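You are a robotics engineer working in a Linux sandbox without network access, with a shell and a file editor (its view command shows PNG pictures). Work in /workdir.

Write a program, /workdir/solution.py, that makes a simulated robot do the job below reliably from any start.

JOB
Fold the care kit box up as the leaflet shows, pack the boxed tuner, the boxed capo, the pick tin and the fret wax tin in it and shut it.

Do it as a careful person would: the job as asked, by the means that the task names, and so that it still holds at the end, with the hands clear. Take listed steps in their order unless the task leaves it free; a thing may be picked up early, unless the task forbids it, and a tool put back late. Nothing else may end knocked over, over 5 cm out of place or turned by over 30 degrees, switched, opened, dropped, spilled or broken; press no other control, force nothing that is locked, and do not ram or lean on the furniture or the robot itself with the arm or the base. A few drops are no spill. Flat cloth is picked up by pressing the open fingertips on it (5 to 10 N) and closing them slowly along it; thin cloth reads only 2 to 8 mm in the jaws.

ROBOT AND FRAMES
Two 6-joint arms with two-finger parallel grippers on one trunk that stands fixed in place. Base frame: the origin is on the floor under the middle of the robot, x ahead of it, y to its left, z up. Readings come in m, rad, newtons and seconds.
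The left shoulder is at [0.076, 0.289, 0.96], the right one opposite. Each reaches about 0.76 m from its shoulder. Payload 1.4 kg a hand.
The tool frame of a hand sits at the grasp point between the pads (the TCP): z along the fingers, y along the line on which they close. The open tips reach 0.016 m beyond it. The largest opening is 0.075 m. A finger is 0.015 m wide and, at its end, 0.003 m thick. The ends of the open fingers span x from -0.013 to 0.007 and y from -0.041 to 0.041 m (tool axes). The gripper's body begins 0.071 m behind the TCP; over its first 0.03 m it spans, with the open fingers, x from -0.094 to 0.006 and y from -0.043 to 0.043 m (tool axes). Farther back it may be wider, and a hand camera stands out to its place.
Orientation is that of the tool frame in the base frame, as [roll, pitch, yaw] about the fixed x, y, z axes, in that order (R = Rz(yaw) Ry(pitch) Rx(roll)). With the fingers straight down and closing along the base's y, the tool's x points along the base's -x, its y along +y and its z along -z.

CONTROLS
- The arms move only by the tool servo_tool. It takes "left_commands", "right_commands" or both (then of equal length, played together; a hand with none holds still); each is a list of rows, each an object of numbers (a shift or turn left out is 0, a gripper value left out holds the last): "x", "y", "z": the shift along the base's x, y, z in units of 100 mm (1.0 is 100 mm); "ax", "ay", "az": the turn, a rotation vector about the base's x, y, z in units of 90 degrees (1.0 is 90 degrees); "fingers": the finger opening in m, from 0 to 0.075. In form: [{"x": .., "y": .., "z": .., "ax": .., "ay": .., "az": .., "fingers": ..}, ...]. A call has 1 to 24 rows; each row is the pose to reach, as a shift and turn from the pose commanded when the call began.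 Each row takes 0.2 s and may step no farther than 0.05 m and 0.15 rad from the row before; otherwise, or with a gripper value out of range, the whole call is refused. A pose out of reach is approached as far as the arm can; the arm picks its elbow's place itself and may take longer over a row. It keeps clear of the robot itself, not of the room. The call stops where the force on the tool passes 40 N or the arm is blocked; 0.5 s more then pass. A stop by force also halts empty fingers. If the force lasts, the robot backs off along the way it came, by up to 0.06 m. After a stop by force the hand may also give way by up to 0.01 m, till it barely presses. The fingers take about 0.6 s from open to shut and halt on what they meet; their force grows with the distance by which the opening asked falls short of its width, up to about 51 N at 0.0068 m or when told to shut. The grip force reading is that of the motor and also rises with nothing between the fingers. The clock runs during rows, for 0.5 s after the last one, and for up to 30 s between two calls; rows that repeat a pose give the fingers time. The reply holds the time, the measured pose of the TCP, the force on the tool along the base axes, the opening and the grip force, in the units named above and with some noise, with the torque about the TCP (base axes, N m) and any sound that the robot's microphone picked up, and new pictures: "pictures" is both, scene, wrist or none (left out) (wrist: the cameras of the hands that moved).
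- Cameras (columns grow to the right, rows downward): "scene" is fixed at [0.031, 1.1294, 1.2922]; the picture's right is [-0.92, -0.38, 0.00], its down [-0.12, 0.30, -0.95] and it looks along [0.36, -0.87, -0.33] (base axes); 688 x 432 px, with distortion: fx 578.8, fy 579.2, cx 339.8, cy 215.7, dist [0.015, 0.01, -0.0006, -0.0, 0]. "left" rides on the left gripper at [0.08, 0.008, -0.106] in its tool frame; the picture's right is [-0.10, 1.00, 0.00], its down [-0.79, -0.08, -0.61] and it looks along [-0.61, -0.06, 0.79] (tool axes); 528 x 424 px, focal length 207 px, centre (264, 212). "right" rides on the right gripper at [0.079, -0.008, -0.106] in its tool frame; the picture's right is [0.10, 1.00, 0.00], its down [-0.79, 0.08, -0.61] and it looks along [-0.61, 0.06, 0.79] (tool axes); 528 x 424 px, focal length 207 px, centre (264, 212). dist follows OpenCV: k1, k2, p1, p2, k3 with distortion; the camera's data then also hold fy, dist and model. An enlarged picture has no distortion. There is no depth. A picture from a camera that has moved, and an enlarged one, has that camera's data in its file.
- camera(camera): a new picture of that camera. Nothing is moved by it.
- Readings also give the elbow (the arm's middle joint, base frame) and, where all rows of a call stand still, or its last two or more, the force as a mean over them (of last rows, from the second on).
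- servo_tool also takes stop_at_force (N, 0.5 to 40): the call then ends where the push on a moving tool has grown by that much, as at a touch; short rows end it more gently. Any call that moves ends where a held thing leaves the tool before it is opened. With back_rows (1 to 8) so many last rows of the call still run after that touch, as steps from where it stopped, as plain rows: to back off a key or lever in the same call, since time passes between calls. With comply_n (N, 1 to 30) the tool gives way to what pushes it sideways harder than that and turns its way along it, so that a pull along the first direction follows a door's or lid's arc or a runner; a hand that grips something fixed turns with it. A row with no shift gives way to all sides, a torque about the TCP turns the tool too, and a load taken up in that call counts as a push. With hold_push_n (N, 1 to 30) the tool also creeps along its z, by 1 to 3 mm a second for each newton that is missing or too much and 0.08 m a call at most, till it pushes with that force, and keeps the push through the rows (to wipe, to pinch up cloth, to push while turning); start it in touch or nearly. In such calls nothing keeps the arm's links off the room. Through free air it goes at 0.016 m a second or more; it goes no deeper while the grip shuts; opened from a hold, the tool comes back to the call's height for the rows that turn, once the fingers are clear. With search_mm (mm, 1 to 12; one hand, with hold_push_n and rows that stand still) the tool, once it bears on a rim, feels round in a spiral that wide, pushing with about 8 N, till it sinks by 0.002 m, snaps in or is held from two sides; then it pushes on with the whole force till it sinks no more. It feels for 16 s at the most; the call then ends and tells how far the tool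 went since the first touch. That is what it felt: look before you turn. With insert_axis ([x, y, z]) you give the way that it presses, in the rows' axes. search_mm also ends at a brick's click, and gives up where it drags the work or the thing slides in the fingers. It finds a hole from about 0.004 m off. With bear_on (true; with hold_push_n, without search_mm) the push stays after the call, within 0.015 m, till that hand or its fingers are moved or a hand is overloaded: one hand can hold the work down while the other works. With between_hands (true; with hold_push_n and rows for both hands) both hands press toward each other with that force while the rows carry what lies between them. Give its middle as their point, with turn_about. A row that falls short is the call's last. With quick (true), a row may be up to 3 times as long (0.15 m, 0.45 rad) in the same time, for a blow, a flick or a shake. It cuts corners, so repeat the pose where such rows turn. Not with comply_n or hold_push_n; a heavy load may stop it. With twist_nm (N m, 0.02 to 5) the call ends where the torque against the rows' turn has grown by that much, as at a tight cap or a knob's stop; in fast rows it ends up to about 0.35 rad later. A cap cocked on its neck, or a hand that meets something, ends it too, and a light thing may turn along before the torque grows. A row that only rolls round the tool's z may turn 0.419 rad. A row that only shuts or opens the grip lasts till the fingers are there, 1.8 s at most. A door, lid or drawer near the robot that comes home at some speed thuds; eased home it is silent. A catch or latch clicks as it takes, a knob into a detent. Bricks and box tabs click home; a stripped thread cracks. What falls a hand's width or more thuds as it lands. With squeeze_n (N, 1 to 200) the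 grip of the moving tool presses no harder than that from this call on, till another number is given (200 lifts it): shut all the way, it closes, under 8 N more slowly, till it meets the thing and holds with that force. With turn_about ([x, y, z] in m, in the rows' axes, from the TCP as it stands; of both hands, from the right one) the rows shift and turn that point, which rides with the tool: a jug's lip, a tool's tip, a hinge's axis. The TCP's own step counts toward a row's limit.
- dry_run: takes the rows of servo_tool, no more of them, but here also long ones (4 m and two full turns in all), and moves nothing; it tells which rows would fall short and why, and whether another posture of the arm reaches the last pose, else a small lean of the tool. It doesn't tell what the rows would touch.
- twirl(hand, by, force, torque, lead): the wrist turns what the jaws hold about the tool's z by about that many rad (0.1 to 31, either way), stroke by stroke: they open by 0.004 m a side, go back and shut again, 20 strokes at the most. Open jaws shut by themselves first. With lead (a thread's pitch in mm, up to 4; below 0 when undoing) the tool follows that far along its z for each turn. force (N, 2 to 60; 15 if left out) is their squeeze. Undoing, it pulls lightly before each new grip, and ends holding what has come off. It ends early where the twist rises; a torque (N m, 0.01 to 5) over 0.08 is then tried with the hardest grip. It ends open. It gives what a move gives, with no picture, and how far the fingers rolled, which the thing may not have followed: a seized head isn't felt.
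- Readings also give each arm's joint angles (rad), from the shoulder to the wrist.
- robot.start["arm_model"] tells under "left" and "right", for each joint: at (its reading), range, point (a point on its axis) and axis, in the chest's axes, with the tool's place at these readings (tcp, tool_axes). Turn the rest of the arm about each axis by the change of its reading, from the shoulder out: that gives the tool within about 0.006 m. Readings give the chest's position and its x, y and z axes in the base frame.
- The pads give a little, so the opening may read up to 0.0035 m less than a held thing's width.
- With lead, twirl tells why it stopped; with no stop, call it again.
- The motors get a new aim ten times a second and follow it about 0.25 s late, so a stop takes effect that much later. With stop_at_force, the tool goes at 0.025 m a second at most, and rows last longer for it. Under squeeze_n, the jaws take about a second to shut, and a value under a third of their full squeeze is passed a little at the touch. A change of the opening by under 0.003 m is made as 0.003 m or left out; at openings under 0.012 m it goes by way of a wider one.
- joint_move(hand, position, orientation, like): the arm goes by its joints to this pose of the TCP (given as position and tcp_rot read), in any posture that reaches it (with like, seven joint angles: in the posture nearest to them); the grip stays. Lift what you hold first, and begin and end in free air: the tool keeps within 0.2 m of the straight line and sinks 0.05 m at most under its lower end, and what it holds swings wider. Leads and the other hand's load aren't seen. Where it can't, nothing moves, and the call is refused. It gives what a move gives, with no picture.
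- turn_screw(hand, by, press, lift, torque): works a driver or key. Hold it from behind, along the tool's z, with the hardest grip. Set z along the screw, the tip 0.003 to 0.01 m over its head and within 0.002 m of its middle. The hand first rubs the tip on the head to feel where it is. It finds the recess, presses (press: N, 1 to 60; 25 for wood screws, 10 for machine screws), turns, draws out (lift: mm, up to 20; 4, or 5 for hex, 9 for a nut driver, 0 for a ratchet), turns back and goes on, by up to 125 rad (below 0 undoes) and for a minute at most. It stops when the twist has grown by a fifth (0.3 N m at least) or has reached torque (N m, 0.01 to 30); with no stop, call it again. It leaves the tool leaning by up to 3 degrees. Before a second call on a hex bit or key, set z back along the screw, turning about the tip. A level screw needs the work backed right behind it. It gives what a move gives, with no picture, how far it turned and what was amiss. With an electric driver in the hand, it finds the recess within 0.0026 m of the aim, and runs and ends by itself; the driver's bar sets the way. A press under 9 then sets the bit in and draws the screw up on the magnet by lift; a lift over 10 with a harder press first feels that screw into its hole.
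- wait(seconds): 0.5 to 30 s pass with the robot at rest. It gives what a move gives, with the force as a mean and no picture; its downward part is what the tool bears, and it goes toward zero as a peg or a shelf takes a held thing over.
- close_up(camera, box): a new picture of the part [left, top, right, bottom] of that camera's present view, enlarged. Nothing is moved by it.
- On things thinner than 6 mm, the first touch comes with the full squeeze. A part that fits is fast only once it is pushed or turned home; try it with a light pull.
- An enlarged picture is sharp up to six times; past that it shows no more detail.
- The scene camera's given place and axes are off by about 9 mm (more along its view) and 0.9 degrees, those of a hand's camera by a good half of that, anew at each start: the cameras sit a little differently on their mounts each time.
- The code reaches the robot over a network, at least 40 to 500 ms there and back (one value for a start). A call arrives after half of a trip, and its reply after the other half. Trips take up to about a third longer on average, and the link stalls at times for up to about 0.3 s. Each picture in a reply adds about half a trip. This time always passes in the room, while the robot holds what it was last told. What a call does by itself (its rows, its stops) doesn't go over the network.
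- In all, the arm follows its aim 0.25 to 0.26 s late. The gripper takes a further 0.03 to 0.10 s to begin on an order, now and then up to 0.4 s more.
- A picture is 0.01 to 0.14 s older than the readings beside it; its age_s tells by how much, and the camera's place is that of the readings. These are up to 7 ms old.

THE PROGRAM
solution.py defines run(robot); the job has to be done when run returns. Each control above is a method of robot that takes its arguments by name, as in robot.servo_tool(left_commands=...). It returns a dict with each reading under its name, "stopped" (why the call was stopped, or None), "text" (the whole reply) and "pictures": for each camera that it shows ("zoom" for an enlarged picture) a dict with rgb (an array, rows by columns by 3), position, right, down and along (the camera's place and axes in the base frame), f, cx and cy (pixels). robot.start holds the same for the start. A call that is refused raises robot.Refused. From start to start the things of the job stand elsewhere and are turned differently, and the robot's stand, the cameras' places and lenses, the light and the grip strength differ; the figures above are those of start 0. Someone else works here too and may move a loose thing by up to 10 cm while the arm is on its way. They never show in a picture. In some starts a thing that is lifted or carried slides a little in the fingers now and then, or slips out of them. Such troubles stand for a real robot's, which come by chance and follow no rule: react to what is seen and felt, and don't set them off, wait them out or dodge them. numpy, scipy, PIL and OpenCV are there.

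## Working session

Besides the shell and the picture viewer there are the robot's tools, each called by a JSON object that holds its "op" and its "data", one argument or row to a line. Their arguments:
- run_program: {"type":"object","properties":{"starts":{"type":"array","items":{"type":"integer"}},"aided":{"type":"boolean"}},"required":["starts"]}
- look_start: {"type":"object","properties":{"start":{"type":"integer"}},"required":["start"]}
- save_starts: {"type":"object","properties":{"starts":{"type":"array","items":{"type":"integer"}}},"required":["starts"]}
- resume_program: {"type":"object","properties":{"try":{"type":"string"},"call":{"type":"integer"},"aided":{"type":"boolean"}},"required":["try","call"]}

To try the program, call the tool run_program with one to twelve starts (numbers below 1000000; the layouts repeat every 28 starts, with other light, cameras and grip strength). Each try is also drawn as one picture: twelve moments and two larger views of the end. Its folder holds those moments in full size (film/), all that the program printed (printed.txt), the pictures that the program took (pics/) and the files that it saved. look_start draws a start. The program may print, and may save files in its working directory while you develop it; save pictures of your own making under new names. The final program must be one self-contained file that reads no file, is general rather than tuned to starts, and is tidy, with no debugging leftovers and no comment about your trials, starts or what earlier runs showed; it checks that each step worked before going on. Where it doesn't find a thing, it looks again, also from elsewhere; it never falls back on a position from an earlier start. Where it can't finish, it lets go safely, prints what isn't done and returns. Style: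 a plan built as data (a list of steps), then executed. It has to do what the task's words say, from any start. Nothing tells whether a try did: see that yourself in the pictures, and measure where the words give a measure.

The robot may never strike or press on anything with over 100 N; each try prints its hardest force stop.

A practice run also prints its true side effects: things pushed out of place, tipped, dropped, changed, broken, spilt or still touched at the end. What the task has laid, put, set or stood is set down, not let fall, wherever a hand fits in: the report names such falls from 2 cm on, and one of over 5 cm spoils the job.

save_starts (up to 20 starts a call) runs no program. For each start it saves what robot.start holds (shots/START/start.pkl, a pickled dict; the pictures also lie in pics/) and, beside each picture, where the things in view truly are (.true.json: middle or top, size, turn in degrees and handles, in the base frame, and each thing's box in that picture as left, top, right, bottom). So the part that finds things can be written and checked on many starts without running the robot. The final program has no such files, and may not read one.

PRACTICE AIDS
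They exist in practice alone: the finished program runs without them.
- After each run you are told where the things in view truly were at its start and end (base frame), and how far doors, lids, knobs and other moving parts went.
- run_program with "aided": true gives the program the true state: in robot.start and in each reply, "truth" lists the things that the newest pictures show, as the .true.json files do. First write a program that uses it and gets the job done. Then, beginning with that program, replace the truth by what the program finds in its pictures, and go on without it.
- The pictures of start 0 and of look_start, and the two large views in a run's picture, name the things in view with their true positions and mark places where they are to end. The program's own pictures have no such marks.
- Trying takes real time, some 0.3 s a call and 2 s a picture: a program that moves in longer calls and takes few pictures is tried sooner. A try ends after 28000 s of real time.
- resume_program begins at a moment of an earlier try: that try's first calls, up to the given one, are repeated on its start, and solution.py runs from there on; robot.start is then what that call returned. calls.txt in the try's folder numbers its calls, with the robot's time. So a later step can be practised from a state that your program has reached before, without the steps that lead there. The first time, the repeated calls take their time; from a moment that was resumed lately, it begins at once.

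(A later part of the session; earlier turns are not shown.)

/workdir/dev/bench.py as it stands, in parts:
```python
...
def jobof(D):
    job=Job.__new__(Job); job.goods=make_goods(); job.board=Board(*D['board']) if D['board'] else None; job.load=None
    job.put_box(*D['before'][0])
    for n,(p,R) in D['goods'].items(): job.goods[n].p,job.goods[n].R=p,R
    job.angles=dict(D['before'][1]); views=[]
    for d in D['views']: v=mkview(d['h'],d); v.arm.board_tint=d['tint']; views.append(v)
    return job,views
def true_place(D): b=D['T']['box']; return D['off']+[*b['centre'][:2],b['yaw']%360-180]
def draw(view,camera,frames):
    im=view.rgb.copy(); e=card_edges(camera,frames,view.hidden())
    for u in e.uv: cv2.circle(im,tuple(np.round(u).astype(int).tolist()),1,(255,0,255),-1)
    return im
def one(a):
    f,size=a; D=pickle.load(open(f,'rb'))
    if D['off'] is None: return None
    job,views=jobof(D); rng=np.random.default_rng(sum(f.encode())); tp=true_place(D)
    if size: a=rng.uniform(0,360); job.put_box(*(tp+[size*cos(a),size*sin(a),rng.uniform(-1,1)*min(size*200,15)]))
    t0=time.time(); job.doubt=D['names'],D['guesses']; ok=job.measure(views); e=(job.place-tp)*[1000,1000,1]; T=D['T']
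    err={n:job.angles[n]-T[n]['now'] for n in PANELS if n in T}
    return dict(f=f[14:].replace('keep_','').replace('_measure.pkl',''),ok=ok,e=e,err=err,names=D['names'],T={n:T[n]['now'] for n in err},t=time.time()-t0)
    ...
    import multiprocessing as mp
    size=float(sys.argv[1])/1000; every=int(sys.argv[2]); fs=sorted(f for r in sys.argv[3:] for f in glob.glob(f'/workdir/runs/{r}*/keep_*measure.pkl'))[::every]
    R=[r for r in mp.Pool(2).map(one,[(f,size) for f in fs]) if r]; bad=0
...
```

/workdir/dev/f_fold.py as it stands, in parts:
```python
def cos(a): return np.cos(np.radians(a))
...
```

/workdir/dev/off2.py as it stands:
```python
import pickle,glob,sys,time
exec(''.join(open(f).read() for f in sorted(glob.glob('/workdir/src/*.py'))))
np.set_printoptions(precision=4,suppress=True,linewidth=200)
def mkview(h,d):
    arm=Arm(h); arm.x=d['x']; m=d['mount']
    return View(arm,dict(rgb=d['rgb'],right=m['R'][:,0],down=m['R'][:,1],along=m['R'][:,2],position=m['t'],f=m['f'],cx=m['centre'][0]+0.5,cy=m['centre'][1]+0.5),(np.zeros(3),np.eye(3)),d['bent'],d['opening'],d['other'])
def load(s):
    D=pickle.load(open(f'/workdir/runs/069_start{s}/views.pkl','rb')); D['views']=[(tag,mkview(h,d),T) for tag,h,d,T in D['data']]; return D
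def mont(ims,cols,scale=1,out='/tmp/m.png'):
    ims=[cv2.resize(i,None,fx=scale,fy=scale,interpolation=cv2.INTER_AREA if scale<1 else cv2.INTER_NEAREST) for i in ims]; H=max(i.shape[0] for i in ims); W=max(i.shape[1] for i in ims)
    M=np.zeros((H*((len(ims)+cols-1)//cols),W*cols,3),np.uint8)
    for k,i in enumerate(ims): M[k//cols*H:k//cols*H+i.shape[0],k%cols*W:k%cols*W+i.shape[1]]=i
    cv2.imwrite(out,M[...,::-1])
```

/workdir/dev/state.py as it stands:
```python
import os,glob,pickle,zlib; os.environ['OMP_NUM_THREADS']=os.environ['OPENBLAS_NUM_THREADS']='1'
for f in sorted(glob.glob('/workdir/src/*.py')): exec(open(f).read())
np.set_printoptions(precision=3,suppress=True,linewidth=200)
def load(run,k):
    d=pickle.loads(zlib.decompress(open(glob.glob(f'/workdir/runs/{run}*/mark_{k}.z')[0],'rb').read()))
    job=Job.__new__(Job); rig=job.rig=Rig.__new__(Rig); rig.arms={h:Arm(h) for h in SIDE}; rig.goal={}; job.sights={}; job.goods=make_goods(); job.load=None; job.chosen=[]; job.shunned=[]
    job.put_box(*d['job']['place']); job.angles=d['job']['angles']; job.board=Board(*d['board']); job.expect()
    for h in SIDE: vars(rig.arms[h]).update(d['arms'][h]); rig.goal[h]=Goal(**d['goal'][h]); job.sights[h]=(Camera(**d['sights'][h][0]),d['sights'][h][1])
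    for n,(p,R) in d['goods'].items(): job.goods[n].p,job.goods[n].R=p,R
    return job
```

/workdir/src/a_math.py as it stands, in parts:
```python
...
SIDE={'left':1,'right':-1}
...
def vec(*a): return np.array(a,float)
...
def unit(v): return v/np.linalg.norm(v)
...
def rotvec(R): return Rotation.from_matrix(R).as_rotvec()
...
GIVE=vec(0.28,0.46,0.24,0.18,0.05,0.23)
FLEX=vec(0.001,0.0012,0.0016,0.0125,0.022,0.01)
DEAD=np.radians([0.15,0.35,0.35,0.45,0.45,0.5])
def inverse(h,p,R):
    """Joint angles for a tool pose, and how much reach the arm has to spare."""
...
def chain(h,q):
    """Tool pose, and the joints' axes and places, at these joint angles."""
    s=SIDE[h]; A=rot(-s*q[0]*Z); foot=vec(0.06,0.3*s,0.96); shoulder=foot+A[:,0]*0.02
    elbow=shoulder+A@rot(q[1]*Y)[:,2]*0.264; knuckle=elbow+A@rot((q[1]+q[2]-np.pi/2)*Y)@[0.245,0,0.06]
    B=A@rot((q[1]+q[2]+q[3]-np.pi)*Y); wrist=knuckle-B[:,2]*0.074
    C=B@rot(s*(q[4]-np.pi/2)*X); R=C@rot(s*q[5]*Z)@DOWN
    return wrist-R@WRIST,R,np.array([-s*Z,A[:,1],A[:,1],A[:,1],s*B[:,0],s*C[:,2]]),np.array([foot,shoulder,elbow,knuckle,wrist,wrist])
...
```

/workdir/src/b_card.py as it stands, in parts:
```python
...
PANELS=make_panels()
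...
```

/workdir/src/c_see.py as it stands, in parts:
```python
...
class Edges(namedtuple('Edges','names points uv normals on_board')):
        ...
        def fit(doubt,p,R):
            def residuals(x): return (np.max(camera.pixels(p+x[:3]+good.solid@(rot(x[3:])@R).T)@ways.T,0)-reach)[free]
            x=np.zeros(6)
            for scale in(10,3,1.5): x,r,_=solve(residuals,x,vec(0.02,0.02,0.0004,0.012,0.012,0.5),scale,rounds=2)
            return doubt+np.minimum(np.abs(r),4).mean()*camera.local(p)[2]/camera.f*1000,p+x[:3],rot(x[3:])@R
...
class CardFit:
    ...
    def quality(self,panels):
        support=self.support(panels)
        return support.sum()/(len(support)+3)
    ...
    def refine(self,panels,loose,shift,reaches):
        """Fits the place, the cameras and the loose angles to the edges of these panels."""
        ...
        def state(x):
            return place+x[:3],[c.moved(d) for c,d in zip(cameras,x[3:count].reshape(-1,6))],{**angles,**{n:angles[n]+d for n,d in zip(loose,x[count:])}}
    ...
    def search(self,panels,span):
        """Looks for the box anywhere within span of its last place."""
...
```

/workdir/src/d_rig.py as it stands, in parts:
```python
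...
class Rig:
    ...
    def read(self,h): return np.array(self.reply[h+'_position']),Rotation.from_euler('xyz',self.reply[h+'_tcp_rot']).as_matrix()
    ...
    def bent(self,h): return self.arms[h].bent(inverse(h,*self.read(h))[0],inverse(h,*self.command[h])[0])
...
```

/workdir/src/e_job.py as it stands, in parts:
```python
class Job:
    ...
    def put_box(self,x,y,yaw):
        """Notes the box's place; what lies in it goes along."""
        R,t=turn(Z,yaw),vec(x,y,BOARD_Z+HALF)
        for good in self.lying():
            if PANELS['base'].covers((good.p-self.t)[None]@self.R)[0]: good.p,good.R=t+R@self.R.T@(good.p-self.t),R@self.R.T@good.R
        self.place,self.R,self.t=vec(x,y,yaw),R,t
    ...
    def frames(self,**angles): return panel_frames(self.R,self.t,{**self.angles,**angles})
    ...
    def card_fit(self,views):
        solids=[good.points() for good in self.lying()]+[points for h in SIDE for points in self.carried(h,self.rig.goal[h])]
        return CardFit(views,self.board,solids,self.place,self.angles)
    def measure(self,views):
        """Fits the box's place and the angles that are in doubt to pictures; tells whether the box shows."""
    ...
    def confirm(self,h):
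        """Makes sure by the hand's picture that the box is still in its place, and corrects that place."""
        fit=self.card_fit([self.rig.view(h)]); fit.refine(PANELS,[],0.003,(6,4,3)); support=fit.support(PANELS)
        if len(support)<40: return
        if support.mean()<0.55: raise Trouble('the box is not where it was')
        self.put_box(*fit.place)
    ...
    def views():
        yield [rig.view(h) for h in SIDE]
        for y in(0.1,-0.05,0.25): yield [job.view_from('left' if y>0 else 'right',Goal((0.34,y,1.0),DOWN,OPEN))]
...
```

{"op": "resume_program", "data": {
  "try": "111_start32",
  "call": 73
}}

```text
start 32: the program ran to its end; ended at 220 s after 2 calls; force stops 1, the hardest at 40 N; side effects: none; picture: runs/113_start32/film.png
truly, at the start (base frame, m): care kit box middle [0.508, 0.005, 0.754], turned -179.0 degrees; boxed tuner middle [0.541, 0.225, 0.764], turned 91.0 degrees; care kit box inside top [0.508, 0.003, 0.756], turned -179.0 degrees; boxed capo middle [0.375, 0.206, 0.762], turned -156.0 degrees; pick tin middle [0.473, -0.445, 0.757], turned -27.0 degrees; fret wax tin middle [0.572, -0.45, 0.756], turned 114.0 degrees; care kit box right lid wing middle [0.41, -0.196, 0.754], turned to 0.0 degrees (shut 90.0, open 0.0); care kit box right back ear middle [0.399, -0.097, 0.754], turned to 0.0 degrees (shut 90.0, open 0.0); red plug middle [0.375, 0.613, 0.747], turned 13.0 degrees; red plug middle [0.415, 0.613, 0.747], turned 171.0 degrees; care kit box right side middle [0.398, 0.004, 0.754], turned to 0.0 degrees (shut 90.0, open 0.0); yellow plug middle [0.445, 0.613, 0.747], turned 119.0 degrees; care kit box lid middle [0.51, -0.192, 0.754], turned to 0.0 degrees (shut 90.0, open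 0.0); care kit box back wall middle [0.509, -0.096, 0.754], turned to -0.0 degrees (shut 90.0, open 0.0); care kit box lid flap middle [0.511, -0.282, 0.754], turned to 0.0 degrees (shut 90.0, open 0.0); packing board middle [0.509, -0.042, 0.746], turned -89.0 degrees
truly, at the end (base frame, m): care kit box middle [0.508, 0.005, 0.754], turned -179.0 degrees; boxed tuner middle [0.418, 0.4, 0.751], turned -150.0 degrees; care kit box inside top [0.508, 0.003, 0.756], turned -179.0 degrees; boxed capo middle [0.377, -0.492, 0.749], turned 150.0 degrees; pick tin middle [0.473, -0.445, 0.757], turned -27.0 degrees; fret wax tin middle [0.572, -0.45, 0.756], turned 114.0 degrees; care kit box front wall middle [0.507, 0.106, 0.754], turned to -0.0 degrees (shut 90.0, open 0.0); packing board middle [0.509, -0.042, 0.746], turned -89.0 degrees; care kit box wall top middle [0.507, 0.133, 0.754], turned to 0.0 degrees (shut 90.0, open 0.0); care kit box right side middle [0.398, 0.004, 0.754], turned to -0.0 degrees (shut 90.0, open 0.0); care kit box right front ear middle [0.397, 0.106, 0.754], turned to -0.0 degrees (shut 90.0, open 0.0); care kit box inner wall middle [0.507, 0.16, 0.754], turned to 0.0 degrees (shut 90.0, open 0.0); care kit box left side middle [0.619, 0.006, 0.754], turned to -0.0 degrees (shut 90.0, open 0.0); care kit box back wall middle [0.509, -0.096, 0.754], turned to -0.0 degrees (shut 90.0, open 0.0); care kit box left front ear middle [0.618, 0.108, 0.754], turned to -0.0 degrees (shut 90.0, open 0.0); care kit box right back ear middle [0.399, -0.097, 0.754], turned to 0.0 degrees (shut 90.0, open 0.0)
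truly, parts that move: care kit box right lid wing turns from 90 (shut) to 0 (open) degrees: 0 at the start, 0 to 0 on the way, 0 at the end; care kit box right back ear turns from 90 (shut) to 0 (open) degrees: 0 at the start, 0 to 0 on the way, 0 at the end; care kit box right side turns from 90 (shut) to 0 (open) degrees: 0 at the start, 0 to 0 on the way, -0 at the end; care kit box lid turns from 90 (shut) to 0 (open) degrees: 0 at the start, 0 to 0 on the way, 0 at the end; care kit box back wall turns from 90 (shut) to 0 (open) degrees: -0 at the start, -0 to -0 on the way, -0 at the end; care kit box lid flap turns from 90 (shut) to 0 (open) degrees: 0 at the start, 0 to 0 on the way, 0 at the end; care kit box right front ear turns from 90 (shut) to 0 (open) degrees: -0 at the start, -0 to -0 on the way, -0 at the end; care kit box front wall turns from 90 (shut) to 0 (open) degrees: -0 at the start, -0 to -0 on the way, -0 at the end
{'left_position': [0.5093, 0.0182, 0.8558], 'left_tcp_rot': [-2.983, 0.299, 2.351], 'left_contact_force': [-6.2, 3.6, -0.1], 'left_torque': [-0.03, -0.16, 0.05], 'left_opening': 0.0, 'left_gripper_force': 43.5, 'left_joint angles': [0.51, 1.171, 0.0, 0.501, 1.225, 1.335, -0.278], 'left_elbow': [0.29, 0.172, 1.0628]}
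```

```bash
cd /workdir && cp runs/113*/b.png /tmp/m.png; ./mk "CHEAT=False"
```

```text
(no output)
```

View /tmp/m.png

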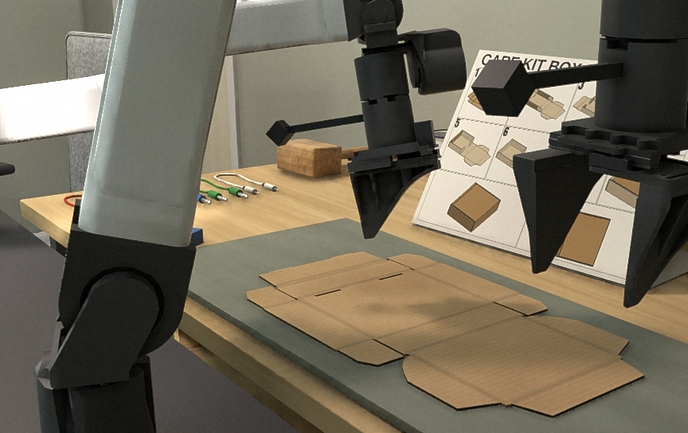

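```bash
cd /workdir && cat > /tmp/t.py <<'E'
exec(open('/workdir/dev/state.py').read())
print('FLEX',FLEX,'GIVE',GIVE,'DEAD',DEAD)
for n in('063','073','083'):
    D=pickle.load(open(f'/workdir/runs/111_start32/keep_{n}_confirm.pkl','rb')); print(n,D['views'][0]['bent'],D['views'][0]['x'][:6])
p=vec(0.5093, 0.0182, 0.8558); R=Rotation.from_euler('xyz',[-2.983, 0.299, 2.351]).as_matrix(); print(inverse('left',p,R))
q=vec(0.51, 1.171, 0.501, 1.225, 1.335, -0.278); print(chain('left',q)[0],np.degrees(rotvec(chain('left',q)[1]@R.T)))
E
python3 /tmp/t.py; sed -n '/^class View/,/def hidden/p' src/c_see.py | cut -c1-220
```

```text
FLEX [0.001 0.001 0.002 0.013 0.022 0.01 ] GIVE [0.28 0.46 0.24 0.18 0.05 0.23] DEAD [0.003 0.006 0.006 0.008 0.008 0.009]
063 [0.485 1.17  0.561 1.255 1.562 1.257] [-0.002 -0.009 -0.004  0.097  0.005  0.024]
073 [ 0.509  1.193  0.498  1.232  1.338 -0.277] [-0.002 -0.009 -0.004  0.097  0.005  0.024]
083 [0.444 1.112 0.681 1.147 1.331 0.443] [-0.002 -0.009 -0.004  0.097  0.005  0.024]
(array([ 0.509,  1.17 ,  0.503,  1.223,  1.336, -0.276]), np.float64(0.004462574246607343))
[0.509 0.018 0.856] [-0.046  0.004 -0.151]
class View:
    """A hand camera's picture with the arms' state at that moment."""
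    def __init__(self,arm,picture,read,bent,opening,other):
        self.arm,self.bent,self.opening,self.other=arm,bent,opening,other
        self.rgb=np.asarray(picture['rgb']); self.shape=self.rgb.shape[:2]; p,R=read
        axes=np.array([picture['right'],picture['down'],picture['along']]).T
        self.mount=Camera(R.T@axes,R.T@(picture['position']-p),picture['f'],vec(picture['cx'],picture['cy'])-0.5)
        smooth=cv2.GaussianBlur(self.rgb.astype(np.float32),(0,0),0.7)
        self.warmth=np.log((smooth[...,0]+15)/(smooth[...,2]+15)); self.light=np.log(smooth.sum(2)+60)
        self.tint=np.log((smooth[...,::2]+5)/(smooth[...,1:2]+5))
    def on_tool(self,x=None):
        x=self.arm.x if x is None else x
        camera=self.mount.moved(x[9:15]); camera.f*=1+x[15]
        return camera
    def camera(self,x=None): return self.on_tool(x).carried(*self.arm.pose(self.bent,x))
    def hidden(self,grow=4,solids=(),other=True):
```

```bash
cd /workdir && cat > /tmp/t.py <<'E'
exec(open('/workdir/dev/bench.py').read().split("def one(a)")[0])
ims=[]
for n in('063','073','083'):
    D=pickle.load(open(f'/workdir/runs/111_start32/keep_{n}_confirm.pkl','rb')); job,views=jobof(D); v=views[0]
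    class R: pass
    job.rig=R(); job.rig.goal=dict.fromkeys(SIDE); fit=job.card_fit(views); fit.search(list(PANELS),0.12); fit.search(list(PANELS),0.03); fit.refine(PANELS,[],0.008,(10,6,4,3))
    print(n,fit.quality(PANELS).round(2),((fit.place-job.place)*[1000,1000,1]).round(1),D['views'][0]['mount']['t'].round(4),D['views'][0]['mount']['R'].round(2).tolist())
    ims.append(draw(v,fit.cameras[0],fit.frames()))
cv2.imwrite('/tmp/m.png',cv2.resize(np.hstack(ims)[...,::-1],None,fx=0.7,fy=0.7,interpolation=cv2.INTER_AREA))
E
python3 /tmp/t.py; ls runs/111_start32/pics | grep -E "^0(6[0-9]|7[0-3])" | head -20; cat runs/111_start32/pics/073_left.json 2>/dev/null | head -30 | tr -d ' \n'
```

```text
063 0.97 [11.  -7.6 -0.1] [ 0.0798  0.008  -0.1058] [[-0.1, -0.79, -0.61], [1.0, -0.08, -0.06], [-0.0, -0.61, 0.79]]
073 0.52 [ 25.8 -61.5  -0.1] [ 0.08    0.0077 -0.1055] [[-0.1, -0.79, -0.61], [1.0, -0.08, -0.06], [0.0, -0.61, 0.79]]
083 0.97 [ 8.  -2.5  0.1] [ 0.0802  0.0078 -0.1056] [[-0.09, -0.79, -0.61], [1.0, -0.08, -0.06], [-0.0, -0.61, 0.79]]
062_left.json
062_left.png
067_right.json
067_right.png
```

View /tmp/m.png

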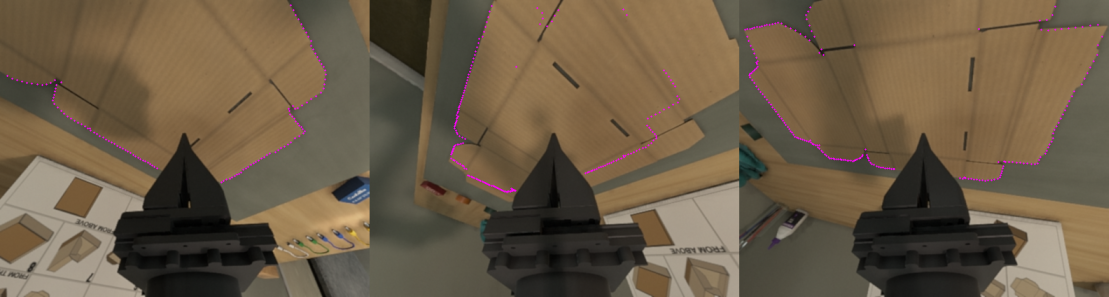

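```bash
cd /workdir && cat > /tmp/t.py <<'E'
exec(open('/workdir/dev/bench.py').read().split("def one(a)")[0])
import multiprocessing as mp
def one(f):
    D=pickle.load(open(f,'rb'))
    if D['off'] is None: return []
    job,views=jobof(D); out=[]
    class R: pass
    job.rig=R(); job.rig.goal=dict.fromkeys(SIDE); job.put_box(*true_place(D)); job.angles=dict(D['after'][1])
    for v in views:
        fit=job.card_fit([v]); fit.refine(PANELS,[],0.008,(14,10,6,4,3)); p=chain(v.arm.h,v.bent)[0]; u=unit((p-vec(0.06,0.3*SIDE[v.arm.h],0))[:2])
        bend=v.bent[2]-np.arctan2(0.06,0.245); out.append((bend,0.516-np.sqrt(0.264**2+0.2522**2+2*0.264*0.2522*np.cos(bend)),(fit.place-job.place)[:2]@u*1000,fit.quality(PANELS),v.arm.h=='left',int(f.split('start')[1].split('/')[0])))
    return out
fs=[f for r in('100','111') for f in glob.glob(f'/workdir/runs/{r}*/keep_*confirm.pkl')+glob.glob(f'/workdir/runs/{r}*/keep_*measure.pkl')]
A=np.array([x for o in mp.Pool(2).map(one,fs) for x in o]); np.save('/tmp/A.npy',A)
for a,b in zip((0,.3,.4,.5,.6,.7,.8,1,1.3,1.6),(.3,.4,.5,.6,.7,.8,1,1.3,1.6,3)):
    k=(A[:,0]>=a)&(A[:,0]<b)
    if k.any(): print(a,k.sum(),'spare',A[k,1].mean().round(3),'radial',np.median(A[k,2]).round(1),A[k,2].std().round(1),'q',A[k,3].mean().round(2),A[k][:8][:,[2,5]].round().astype(int).tolist() if a<0.6 else '')
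E
python3 /tmp/t.py
```

```text
0 2 spare 0.005 radial 5.3 3.1 q 0.53 [[2, 2], [8, 32]]
0.3 1 spare 0.006 radial 12.6 0.0 q 0.97 [[13, 32]]
0.4 5 spare 0.014 radial 5.1 3.1 q 0.96 [[7, 39], [7, 32], [0, 34], [1, 34], [5, 34]]
0.5 29 spare 0.02 radial 3.2 2.9 q 0.95 [[4, 13], [6, 5], [9, 8], [9, 8], [0, 35], [2, 35], [2, 35], [6, 35]]
0.6 40 spare 0.027 radial 2.2 2.2 q 0.94 
0.7 55 spare 0.036 radial 2.7 2.1 q 0.95 
0.8 111 spare 0.051 radial 2.4 2.2 q 0.95 
1 185 spare 0.083 radial 1.1 2.0 q 0.95 
1.3 249 spare 0.133 radial 1.0 1.8 q 0.94 
1.6 399 spare 0.21 radial 0.6 1.7 q 0.94 
```

```bash
cd /workdir && wc -l src/*.py && cat src/a_math.py src/d_rig.py
```

```text
  106 src/a_math.py
  109 src/b_card.py
  239 src/c_see.py
  162 src/d_rig.py
  216 src/e_job.py
  337 src/f_fold.py
  138 src/g_pack.py
   57 src/h_plan.py
 1364 total
"""Folds the care kit box, packs the four goods in it and shuts it."""
import copy
import heapq
import itertools
from collections import namedtuple
from contextlib import suppress
import cv2
import numpy as np
from scipy.spatial import ConvexHull
from scipy.spatial.distance import cdist
from scipy.spatial.transform import Rotation,Slerp
SIDE={'left':1,'right':-1}
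OTHER={'left':'right','right':'left'}
X,Y,Z=np.eye(3)
DOWN=np.diag([-1.,1.,-1.])
TABLE_Z=0.74
BOARD_Z=0.753
BOARD_HALF=np.array([0.17,0.39])
HALF=0.0015
TIP=0.016
OPEN=0.075
class Trouble(Exception):
    """A step could not be done."""
class OutOfReach(Trouble):
    """No posture of the arms will do for a step."""
def vec(*a): return np.array(a,float)
def cos(degrees): return np.cos(np.radians(degrees))
def sin(degrees): return np.sin(np.radians(degrees))
def corners(*values): return np.array(list(itertools.product(*values)),float)
def unit(v): return v/np.linalg.norm(v)
def rot(v):
    """Rotation matrix of a rotation vector."""
    x,y,z=v; a=(x*x+y*y+z*z)**0.5
    if a<1e-12: return np.eye(3)
    K=np.array([[0,-z,y],[z,0,-x],[-y,x,0]])/a
    return np.eye(3)+np.sin(a)*K+(1-np.cos(a))*K@K
def turn(axis,degrees): return rot(np.asarray(axis)*np.radians(degrees))
def rotvec(R): return Rotation.from_matrix(R).as_rotvec()
def heading(direction): return np.degrees(np.arctan2(direction[1],direction[0]))
def hand_axes(yaw,lean_x=0,lean_y=0):
    """Fingers down, yawed about the vertical, the wrist leaning so many degrees toward +x and +y."""
    return rot(np.radians([-lean_y,lean_x,0]))@turn(Z,yaw)@DOWN
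def solve(residuals,x,sigma,scale,prior=0,rounds=3):
    """Robust Gauss-Newton fit with a Gaussian prior; gives the parameters, residuals and standard deviations."""
    for _ in range(rounds):
        r=residuals(x); J=np.array([(residuals(x+d)-r)*1e3 for d in np.diag(sigma)*1e-3]).T
        w=1/(1+(r/scale)**2)**2/scale**2; H=J.T@(J*w[:,None])+np.eye(len(x))
        x=x-sigma*np.linalg.solve(H,J.T@(w*r)+(x-prior)/sigma)
    return x,residuals(x),np.sqrt(np.diag(np.linalg.inv(H)))*sigma
JOINT_LOW=vec(-2.583,-1.535,0.035,-1.535,0.035,-2.059)
JOINT_HIGH=vec(3.019,2.059,3.054,1.535,3.106,2.059)
WRIST=vec(-0.044,0,-0.1663)
STIFF=vec(300,345,350,25,14,14)
GIVE=vec(0.28,0.46,0.24,0.18,0.05,0.23)
FLEX=vec(0.001,0.0012,0.0016,0.0125,0.022,0.01)
DEAD=np.radians([0.15,0.35,0.35,0.45,0.45,0.5])
def inverse(h,p,R):
    """Joint angles for a tool pose, and how much reach the arm has to spare."""
    s=SIDE[h]; W=p+R@WRIST-vec(0.06,0.3*s,0.96); a=np.arctan2(W[1],W[0]); M=rot(-a*Z)@R@DOWN
    tilt=-np.arcsin(np.clip(M[1,2],-1,1)); pitch=np.arctan2(M[0,2],M[2,2]); roll=np.arctan2(M[1,0],M[1,1])
    u=np.hypot(W[0],W[1])-0.02+0.074*np.sin(pitch); v=W[2]+0.074*np.cos(pitch)
    upper,fore=0.264,np.hypot(0.245,0.06); d=np.hypot(u,v)
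    bend=np.arccos(np.clip((d*d-upper**2-fore**2)/(2*upper*fore),-1,1))
    shoulder=np.arctan2(u,v)-np.arctan2(fore*np.sin(bend),upper+fore*np.cos(bend)); elbow=bend+np.arctan2(0.06,0.245)
    q=vec(-s*a,shoulder,elbow,pitch-shoulder-elbow+np.pi,np.pi/2+s*tilt,s*roll)
    return q,upper+fore-d
def chain(h,q):
    """Tool pose, and the joints' axes and places, at these joint angles."""
    s=SIDE[h]; A=rot(-s*q[0]*Z); foot=vec(0.06,0.3*s,0.96); shoulder=foot+A[:,0]*0.02
    elbow=shoulder+A@rot(q[1]*Y)[:,2]*0.264; knuckle=elbow+A@rot((q[1]+q[2]-np.pi/2)*Y)@[0.245,0,0.06]
    B=A@rot((q[1]+q[2]+q[3]-np.pi)*Y); wrist=knuckle-B[:,2]*0.074
    C=B@rot(s*(q[4]-np.pi/2)*X); R=C@rot(s*q[5]*Z)@DOWN
    return wrist-R@WRIST,R,np.array([-s*Z,A[:,1],A[:,1],A[:,1],s*B[:,0],s*C[:,2]]),np.array([foot,shoulder,elbow,knuckle,wrist,wrist])
def torques(h,q,force,at):
    """Joint torques of a force at a point given in tool axes."""
    p,R,axes,joints=chain(h,q)
    return np.sum(axes*np.cross(p+R@at-joints,force),1)
def weight_torques(h,q):
    """Joint torques of the arm's own weight."""
    p,R,axes,j=chain(h,q); out=np.zeros(6); levers=np.cross(Z,axes)
    for last,mass,at in((2,1.4,(j[1]+j[2])/2),(3,1.0,(j[2]+j[3])/2),(3,0.45,j[3]),(4,0.4,j[4]),(6,0.8,p+R@[-0.03,0,-0.1])):
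        out[:last]-=9.81*mass*np.sum(levers*(at-j),1)[:last]
    return out
class Arm:
    """How an arm's true pose differs from its readings: joint offsets, a shift, and its camera's mount and lens."""
    SIGMA=np.r_[0.01,0.012,0.012,0.055,0.03,0.05,0.0025,0.0025,0.002,[0.004]*3,[0.007]*3,0.005]
    PRIOR=np.r_[0,-0.014,0,0.02,0,0,0.002,np.zeros(8),0.004]
    def __init__(self,h):
        self.h=h; self.x=self.PRIOR.copy(); self.board_tint=vec(0,-0.12)
        self.home=vec(0.42,0.29*SIDE[h],0.8); q=inverse(h,self.home,DOWN)[0]; self.home_angles=self.bent(q,q)
    def shift(self,x):
        """The shift that goes with the joint offsets: the readings are nearly true straight ahead of the shoulder."""
        return x[6:9]+self.home-chain(self.h,self.home_angles+x[:6])[0]
    def bent(self,q,command):
        """Joint angles with the give under the arm's weight and under the load that the servo error tells."""
        e=q-command
        return q+FLEX*weight_torques(self.h,q)+GIVE*(e-np.clip(e,-DEAD,DEAD))
    def pose(self,bent,x=None):
        x=self.x if x is None else x
        p,R=chain(self.h,bent+x[:6])[:2]
        return p+self.shift(x),R
    def aim(self,goal):
        """Joint readings at which the tool truly stands at a goal, the commands that add its force, and their leeway."""
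        q,spare=inverse(self.h,goal.p-self.shift(self.x),goal.R); lead=torques(self.h,q,goal.force,goal.at)/STIFF
        reading=q-self.x[:6]-FLEX*weight_torques(self.h,q)+GIVE*lead; command=reading+lead
        return reading,command,min(spare*10,*(command-JOINT_LOW),*(JOINT_HIGH-command))
class Goal:
    """A true tool pose with an opening, and a force that the tool is to exert at a point in its own axes."""
    def __init__(self,p,R,opening,force=(0,0,0),at=(0,0,TIP)):
        self.p,self.R,self.opening,self.force,self.at=np.array(p,float),R,opening,np.array(force,float),np.array(at,float)
    def but(self,**changes): return Goal(**{**vars(self),**changes})
    def shifted(self,d): return self.but(p=self.p+d)
    def eased(self): return self.but(force=(0,0,0))
    def raised(self,height): return self.eased().shifted(Z*height)
    def backed(self,distance): return self.eased().shifted(-self.R[:,2]*distance)
    def toward(self,o,u):
        def mix(a,b): return a+(b-a)*u
        return Goal(mix(self.p,o.p),rot(rotvec(o.R@self.R.T)*u)@self.R,o.opening,mix(self.force,o.force),mix(self.at,o.at))
    def gap(self,o): return np.linalg.norm(o.p-self.p)+0.001*np.linalg.norm(o.force-self.force),np.linalg.norm(rotvec(o.R@self.R.T))
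def finger_end(R,opening,finger):
    """In tool axes, the lowest spot on the end of one finger (+1 or -1 along the tool's y, 0 for the middle)."""
    return vec(-0.002-0.006*np.tanh(R[2,0]*12),finger*opening/2,TIP)
def tip_goal(point,R,opening=0.0,finger=0,force=(0,0,0)):
    """The goal that puts a finger's end at a point."""
    at=finger_end(R,opening,finger)
    return Goal(point-R@at,R,opening,force,at)
TRIM=vec(0.04,0.04,0.04,0.08,0.11,0.11)
class Rig:
    """Both arms, moved and read in true coordinates."""
    def __init__(self,robot):
        self.robot,self.reply=robot,robot.start; self.arms={h:Arm(h) for h in SIDE}
        self.command={h:self.read(h) for h in SIDE}; self.trim={h:np.zeros(6) for h in SIDE}
        self.goal={h:Goal(*self.pose(h),OPEN) for h in SIDE}; self.carrying=False; self.heard=''; self.adrift=set(SIDE)
    def read(self,h): return np.array(self.reply[h+'_position']),Rotation.from_euler('xyz',self.reply[h+'_tcp_rot']).as_matrix()
    def opening(self,h): return self.reply[h+'_opening']
    def force(self,h): return np.linalg.norm(self.reply[h+'_contact_force'])
    def bent(self,h): return self.arms[h].bent(inverse(h,*self.read(h))[0],inverse(h,*self.command[h])[0])
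    def pose(self,h): return self.arms[h].pose(self.bent(h))
    def tip(self,h,finger=0):
        p,R=self.pose(h)
        return p+R@finger_end(R,self.opening(h),finger)
    def view(self,h):
        """The hand camera's picture of the last reply, or else a new one."""
        pictures=self.reply.get('pictures') or {}
        picture=pictures[h] if h in pictures else self.robot.camera(camera=h)['pictures'][h]
        return View(self.arms[h],picture,self.read(h),self.bent(h),self.opening(h),(*self.pose(OTHER[h]),self.opening(OTHER[h])))
    def wait(self,seconds):
        self.reply=self.robot.wait(seconds=seconds); self.heard+=str(self.reply.get('heard',''))
    def by_joints(self,h,goal):
        """Takes a hand through free air by its joints. A stop leaves the commanded pose known only roughly; this fixes it again."""
        p,R,_=self.row(h,goal,0); angles=Rotation.from_matrix(R).as_euler('xyz')
        self.reply=self.robot.joint_move(hand=h,position=p.tolist(),orientation=angles.tolist(),like=list(self.reply[h+'_joint angles']))
        self.command[h]=(p,R); self.goal[h]=goal; self.trim[h]=np.zeros(6); self.adrift.discard(h)
    def withdraw(self,h):
        """Unloads a hand and draws it back and up from wherever it stands, as far as the arm can."""
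        p,R=self.read(h); opening=min(OPEN,self.opening(h)+0.01); back=p-R[:,2]*0.02; self.trim[h]=np.zeros(6)
        places=[p,p,(p+back)/2]+[back+Z*rise for rise in np.arange(0,np.clip(0.88-back[2],0.001,0.08),0.015)]
        self.play({h:[(place,R,opening) for place in places]},1,False,200); self.goal[h]=Goal(*self.pose(h),opening)
    def row(self,h,goal,trim):
        _,command,margin=self.arms[h].aim(goal)
        if margin<-0.05: raise Trouble(f'the {h} hand cannot reach {goal.p.round(3)}')
        return (*chain(h,command+trim)[:2],goal.opening)
    def move(self,step=0.035,hold=1,look=False,squeeze=None,**paths):
        """Takes each named hand through its goal or list of goals; step is the way made in one row."""
        paths={h:[self.goal[h]]+(g if isinstance(g,list) else [g]) for h,g in paths.items()}; rows={h:[] for h in paths}
        for i in range(1,max(map(len,paths.values()))):
            legs={h:(g[min(i-1,len(g)-1)],g[min(i,len(g)-1)]) for h,g in paths.items()}
            n=max(1,*(int(np.ceil(max(a.gap(b)[0]/step,a.gap(b)[1]/min(0.13,step*8)))) for a,b in legs.values()))
            for h,(a,b) in legs.items():
                for j in range(1,n+1):
                    self.trim[h]=self.trim[h]*max(0,1-a.gap(b)[0]/n/0.03)
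                    rows[h].append(self.row(h,a.toward(b,j/n),self.trim[h]))
        for h in paths: self.goal[h]=paths[h][-1]
        return self.play(rows,hold,look,squeeze)
    def settle(self,*hands,look=False):
        """Takes out what the joints' friction has left of the way to the goals."""
        for h in hands:
            error=self.arms[h].aim(self.goal[h])[0]-inverse(h,*self.read(h))[0]
            self.trim[h]=self.trim[h]+np.clip(error,-0.03,0.03)*0.8
        return self.play({h:[self.row(h,self.goal[h],self.trim[h])] for h in hands},1,look,None)
    def follow(self,limit=20,within=0.003,loose=vec(0,0,0),**goals):
        """Takes loaded fingertips to their goals, making up for what the load bends the arms, but not along the loose axes."""
        self.goal.update(goals)
        for _ in range(4):
            self.play({h:[self.row(h,g,self.trim[h])] for h,g in goals.items()},1,False,None); there=True
            if max(map(self.force,goals))>limit: return False
            for h,g in goals.items():
                p,R=self.pose(h); miss=g.p+g.R@g.at-p-R@g.at; left=miss*loose
                error=inverse(h,g.p-left,g.R)[0]-inverse(h,p,R)[0]
                self.trim[h]=np.clip(self.trim[h]+np.clip(error,-0.03,0.03)*0.7,-TRIM,TRIM)
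                there&=np.linalg.norm(miss-left)<within and np.abs(error).max()<0.04
            if there: break
        return True
    def play(self,rows,hold,look,squeeze):
        """Sends rows of commanded poses, split where they step too far; tells whether they all ran."""
        last={h:(*self.command[h],None) for h in rows}; fine={h:[] for h in rows}
        for poses in zip(*rows.values()):
            legs={h:(Goal(*last[h]),Goal(*pose)) for h,pose in zip(rows,poses)}
            n=max(1,*(int(np.ceil(max(a.gap(b)[0]/0.048,a.gap(b)[1]/0.145))) for a,b in legs.values()))
            for h,(a,b) in legs.items(): fine[h]+=[a.toward(b,(j+1)/n) for j in range(n)]
            last=dict(zip(rows,poses))
        for goals in fine.values(): goals+=[goals[-1]]*hold
        count=max(map(len,fine.values())); first=0
        while first<count:
            call={'pictures':'wrist'} if look and first+24>=count else {}
            if squeeze: call['squeeze_n']=squeeze
            for h,goals in fine.items():
                p,R=self.command[h]
                call[h+'_commands']=[dict(zip(('x','y','z','ax','ay','az','fingers'),map(float,np.r_[(g.p-p)*10,rotvec(g.R@R.T)*2/np.pi,np.clip(g.opening,0,OPEN)]))) for g in goals[first:first+24]]
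            self.reply=self.robot.servo_tool(**call); why=self.reply['stopped']; self.heard+=str(self.reply.get('heard',''))
            if why or any('reach' in key for key in self.reply):
                self.command.update({h:self.read(h) for h in fine}); self.adrift=set(SIDE)
                if why and 'left the tool' in why and not self.carrying:
                    done=int(why.split('row ')[1].split()[0].strip(':')) if 'row ' in why else 24
                    return self.play({h:[(g.p,g.R,g.opening) for g in goals[min(first+done,count)-1:]] for h,goals in fine.items()},0,look,squeeze)
                for h in fine: self.trim[h]=np.zeros(6); self.goal[h]=Goal(*self.pose(h),self.goal[h].opening)
                raise Trouble(why or 'an arm fell short of its path')
            for h,goals in fine.items(): g=goals[first:first+24][-1]; self.command[h]=(g.p,g.R)
            first+=24
def finger_balls():
    """Balls (x, y beyond the pad, z, radius) that fill one finger."""
    balls=[]
    for up in np.arange(0.0015,0.07,0.007):
        back=np.interp(up,[0,0.02,0.055,0.07],[-0.011,-0.027,-0.06,-0.09]); r=np.interp(up,[0,0.028,0.065],[0.0015,0.0036,0.01])
        balls+=[(x,r,TIP-up,r) for x in np.linspace(back+r,0.005-r,int((0.005-back)/(0.006+r))+1)]
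    return np.array(balls)
FINGER=finger_balls()
PALM=np.array([(x,y,-0.073,0.017) for x in(-0.08,-0.056,-0.032,-0.008) for y in(-0.03,0,0.03)]+[(-0.044,0,z,0.03) for z in(-0.1,-0.125,-0.15,-0.175)]+[(0.086,0,-0.115,0.026)]+[(x,0,-0.115,0.012) for x in(0,0.02,0.04,0.06)])
HAND=2*len(FINGER)+len(PALM)
def ball_gap(a,b): return np.min(cdist(a[:,:3],b[:,:3])-a[:,3:]-b[:,3])
def arm_balls(h,q,opening):
    """Balls (place and radius) that fill an arm at these joint angles, the fingers' first."""
    p,R,axes,(_,shoulder,elbow,knuckle,wrist,_)=chain(h,q)
    hand=np.concatenate([FINGER*[1,s,1,1]+[0,s*opening/2,0,0] for s in(1,-1)]+[PALM]); hand[:,:3]=hand[:,:3]@R.T+p
    motor=axes[4]*SIDE[h]; fore=elbow+rot(-axes[1]*0.74)@(knuckle-elbow)*0.28
    rods=((shoulder-vec(0.02,0,0.07),shoulder,0.035,3),(shoulder,elbow,0.04,8),(fore,knuckle,0.04,8),(knuckle-axes[3]*0.02,knuckle+axes[3]*0.02,0.034,2),(wrist+motor*0.035,wrist+motor*0.066,0.033,2),(knuckle,wrist+motor*0.035,0.027,3))
    return np.concatenate([hand,[(*(a+(b-a)*k/(n-1)),r) for a,b,r,n in rods for k in range(n)]])
class Body:
    """An arm at a goal: its balls where they truly are and where the robot reckons them, and its joints' leeway."""
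    def __init__(self,arm,goal):
        _,command,self.leeway=arm.aim(goal); shift=arm.shift(arm.x)
        self.balls=arm_balls(arm.h,inverse(arm.h,goal.p-shift,goal.R)[0],goal.opening)+(*shift,0); self.reckoned=arm_balls(arm.h,command,goal.opening)
    def above(self,z): return self.balls[self.balls[:,2]>z]
    def own_gap(self):
        """The gap between the arm and the platform, and between the hand and the shoulder."""
        def gap(balls):
            loose=np.delete(balls,np.s_[HAND:HAND+3],0); outside=np.maximum(np.abs(loose[:,:3]-(0,0,0.839))-(0.162,0.43,0.029),0)
            return min(np.min(np.linalg.norm(outside,axis=1)-loose[:,3]),ball_gap(balls[:HAND],balls[HAND:HAND+11])+0.01)
        return min(gap(self.reckoned),gap(self.balls)+0.015)
    def arm_gap(self,other): return min(ball_gap(self.reckoned,other.reckoned),ball_gap(self.balls,other.balls)+0.015)
def card_gap(balls,frames,skip=()):
    gaps=[1]
    for name,(R,t) in frames.items():
        if name not in skip:
            local=(balls[:,:3]-t)@R; outline=PANELS[name].outline
            gaps.append(np.min(np.linalg.norm(local-np.clip(local,outline.min(0),outline.max(0)),axis=1)-balls[:,3])-HALF)
    return min(gaps)
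def crossings(h,a,b):
    """Paths from a to b: with evenly turning joints, straight, and bowed toward the robot or with the fingers tipped away."""
    qa,qb=inverse(h,a.p,a.R)[0],inverse(h,b.p,b.R)[0]
    shares=np.linspace(0,1,int(max(np.abs(qb-qa).max()/0.06,a.gap(b)[0]/0.025))+2)[1:]; even=[Goal(*chain(h,qa+(qb-qa)*u)[:2],b.opening) for u in shares]
    yield even
    for bow,tip in((0,0),(0.08,0),(0,25),(0.08,25),(0.15,0)):
        yield [Goal(a.p+(b.p-a.p)*u-X*bow*sin(180*u),turn(Y,-tip*sin(180*u))@g.R,b.opening) for g,u in zip(even,shares)]
def lifted(arm,goal,height):
    """A goal raised toward a height as far as the arm reaches."""
    goals=(goal.raised(z-goal.p[2]) for z in np.arange(height,goal.p[2],-0.012))
    return next((g for g in goals if arm.aim(g)[2]>0.08),goal.eased())
```

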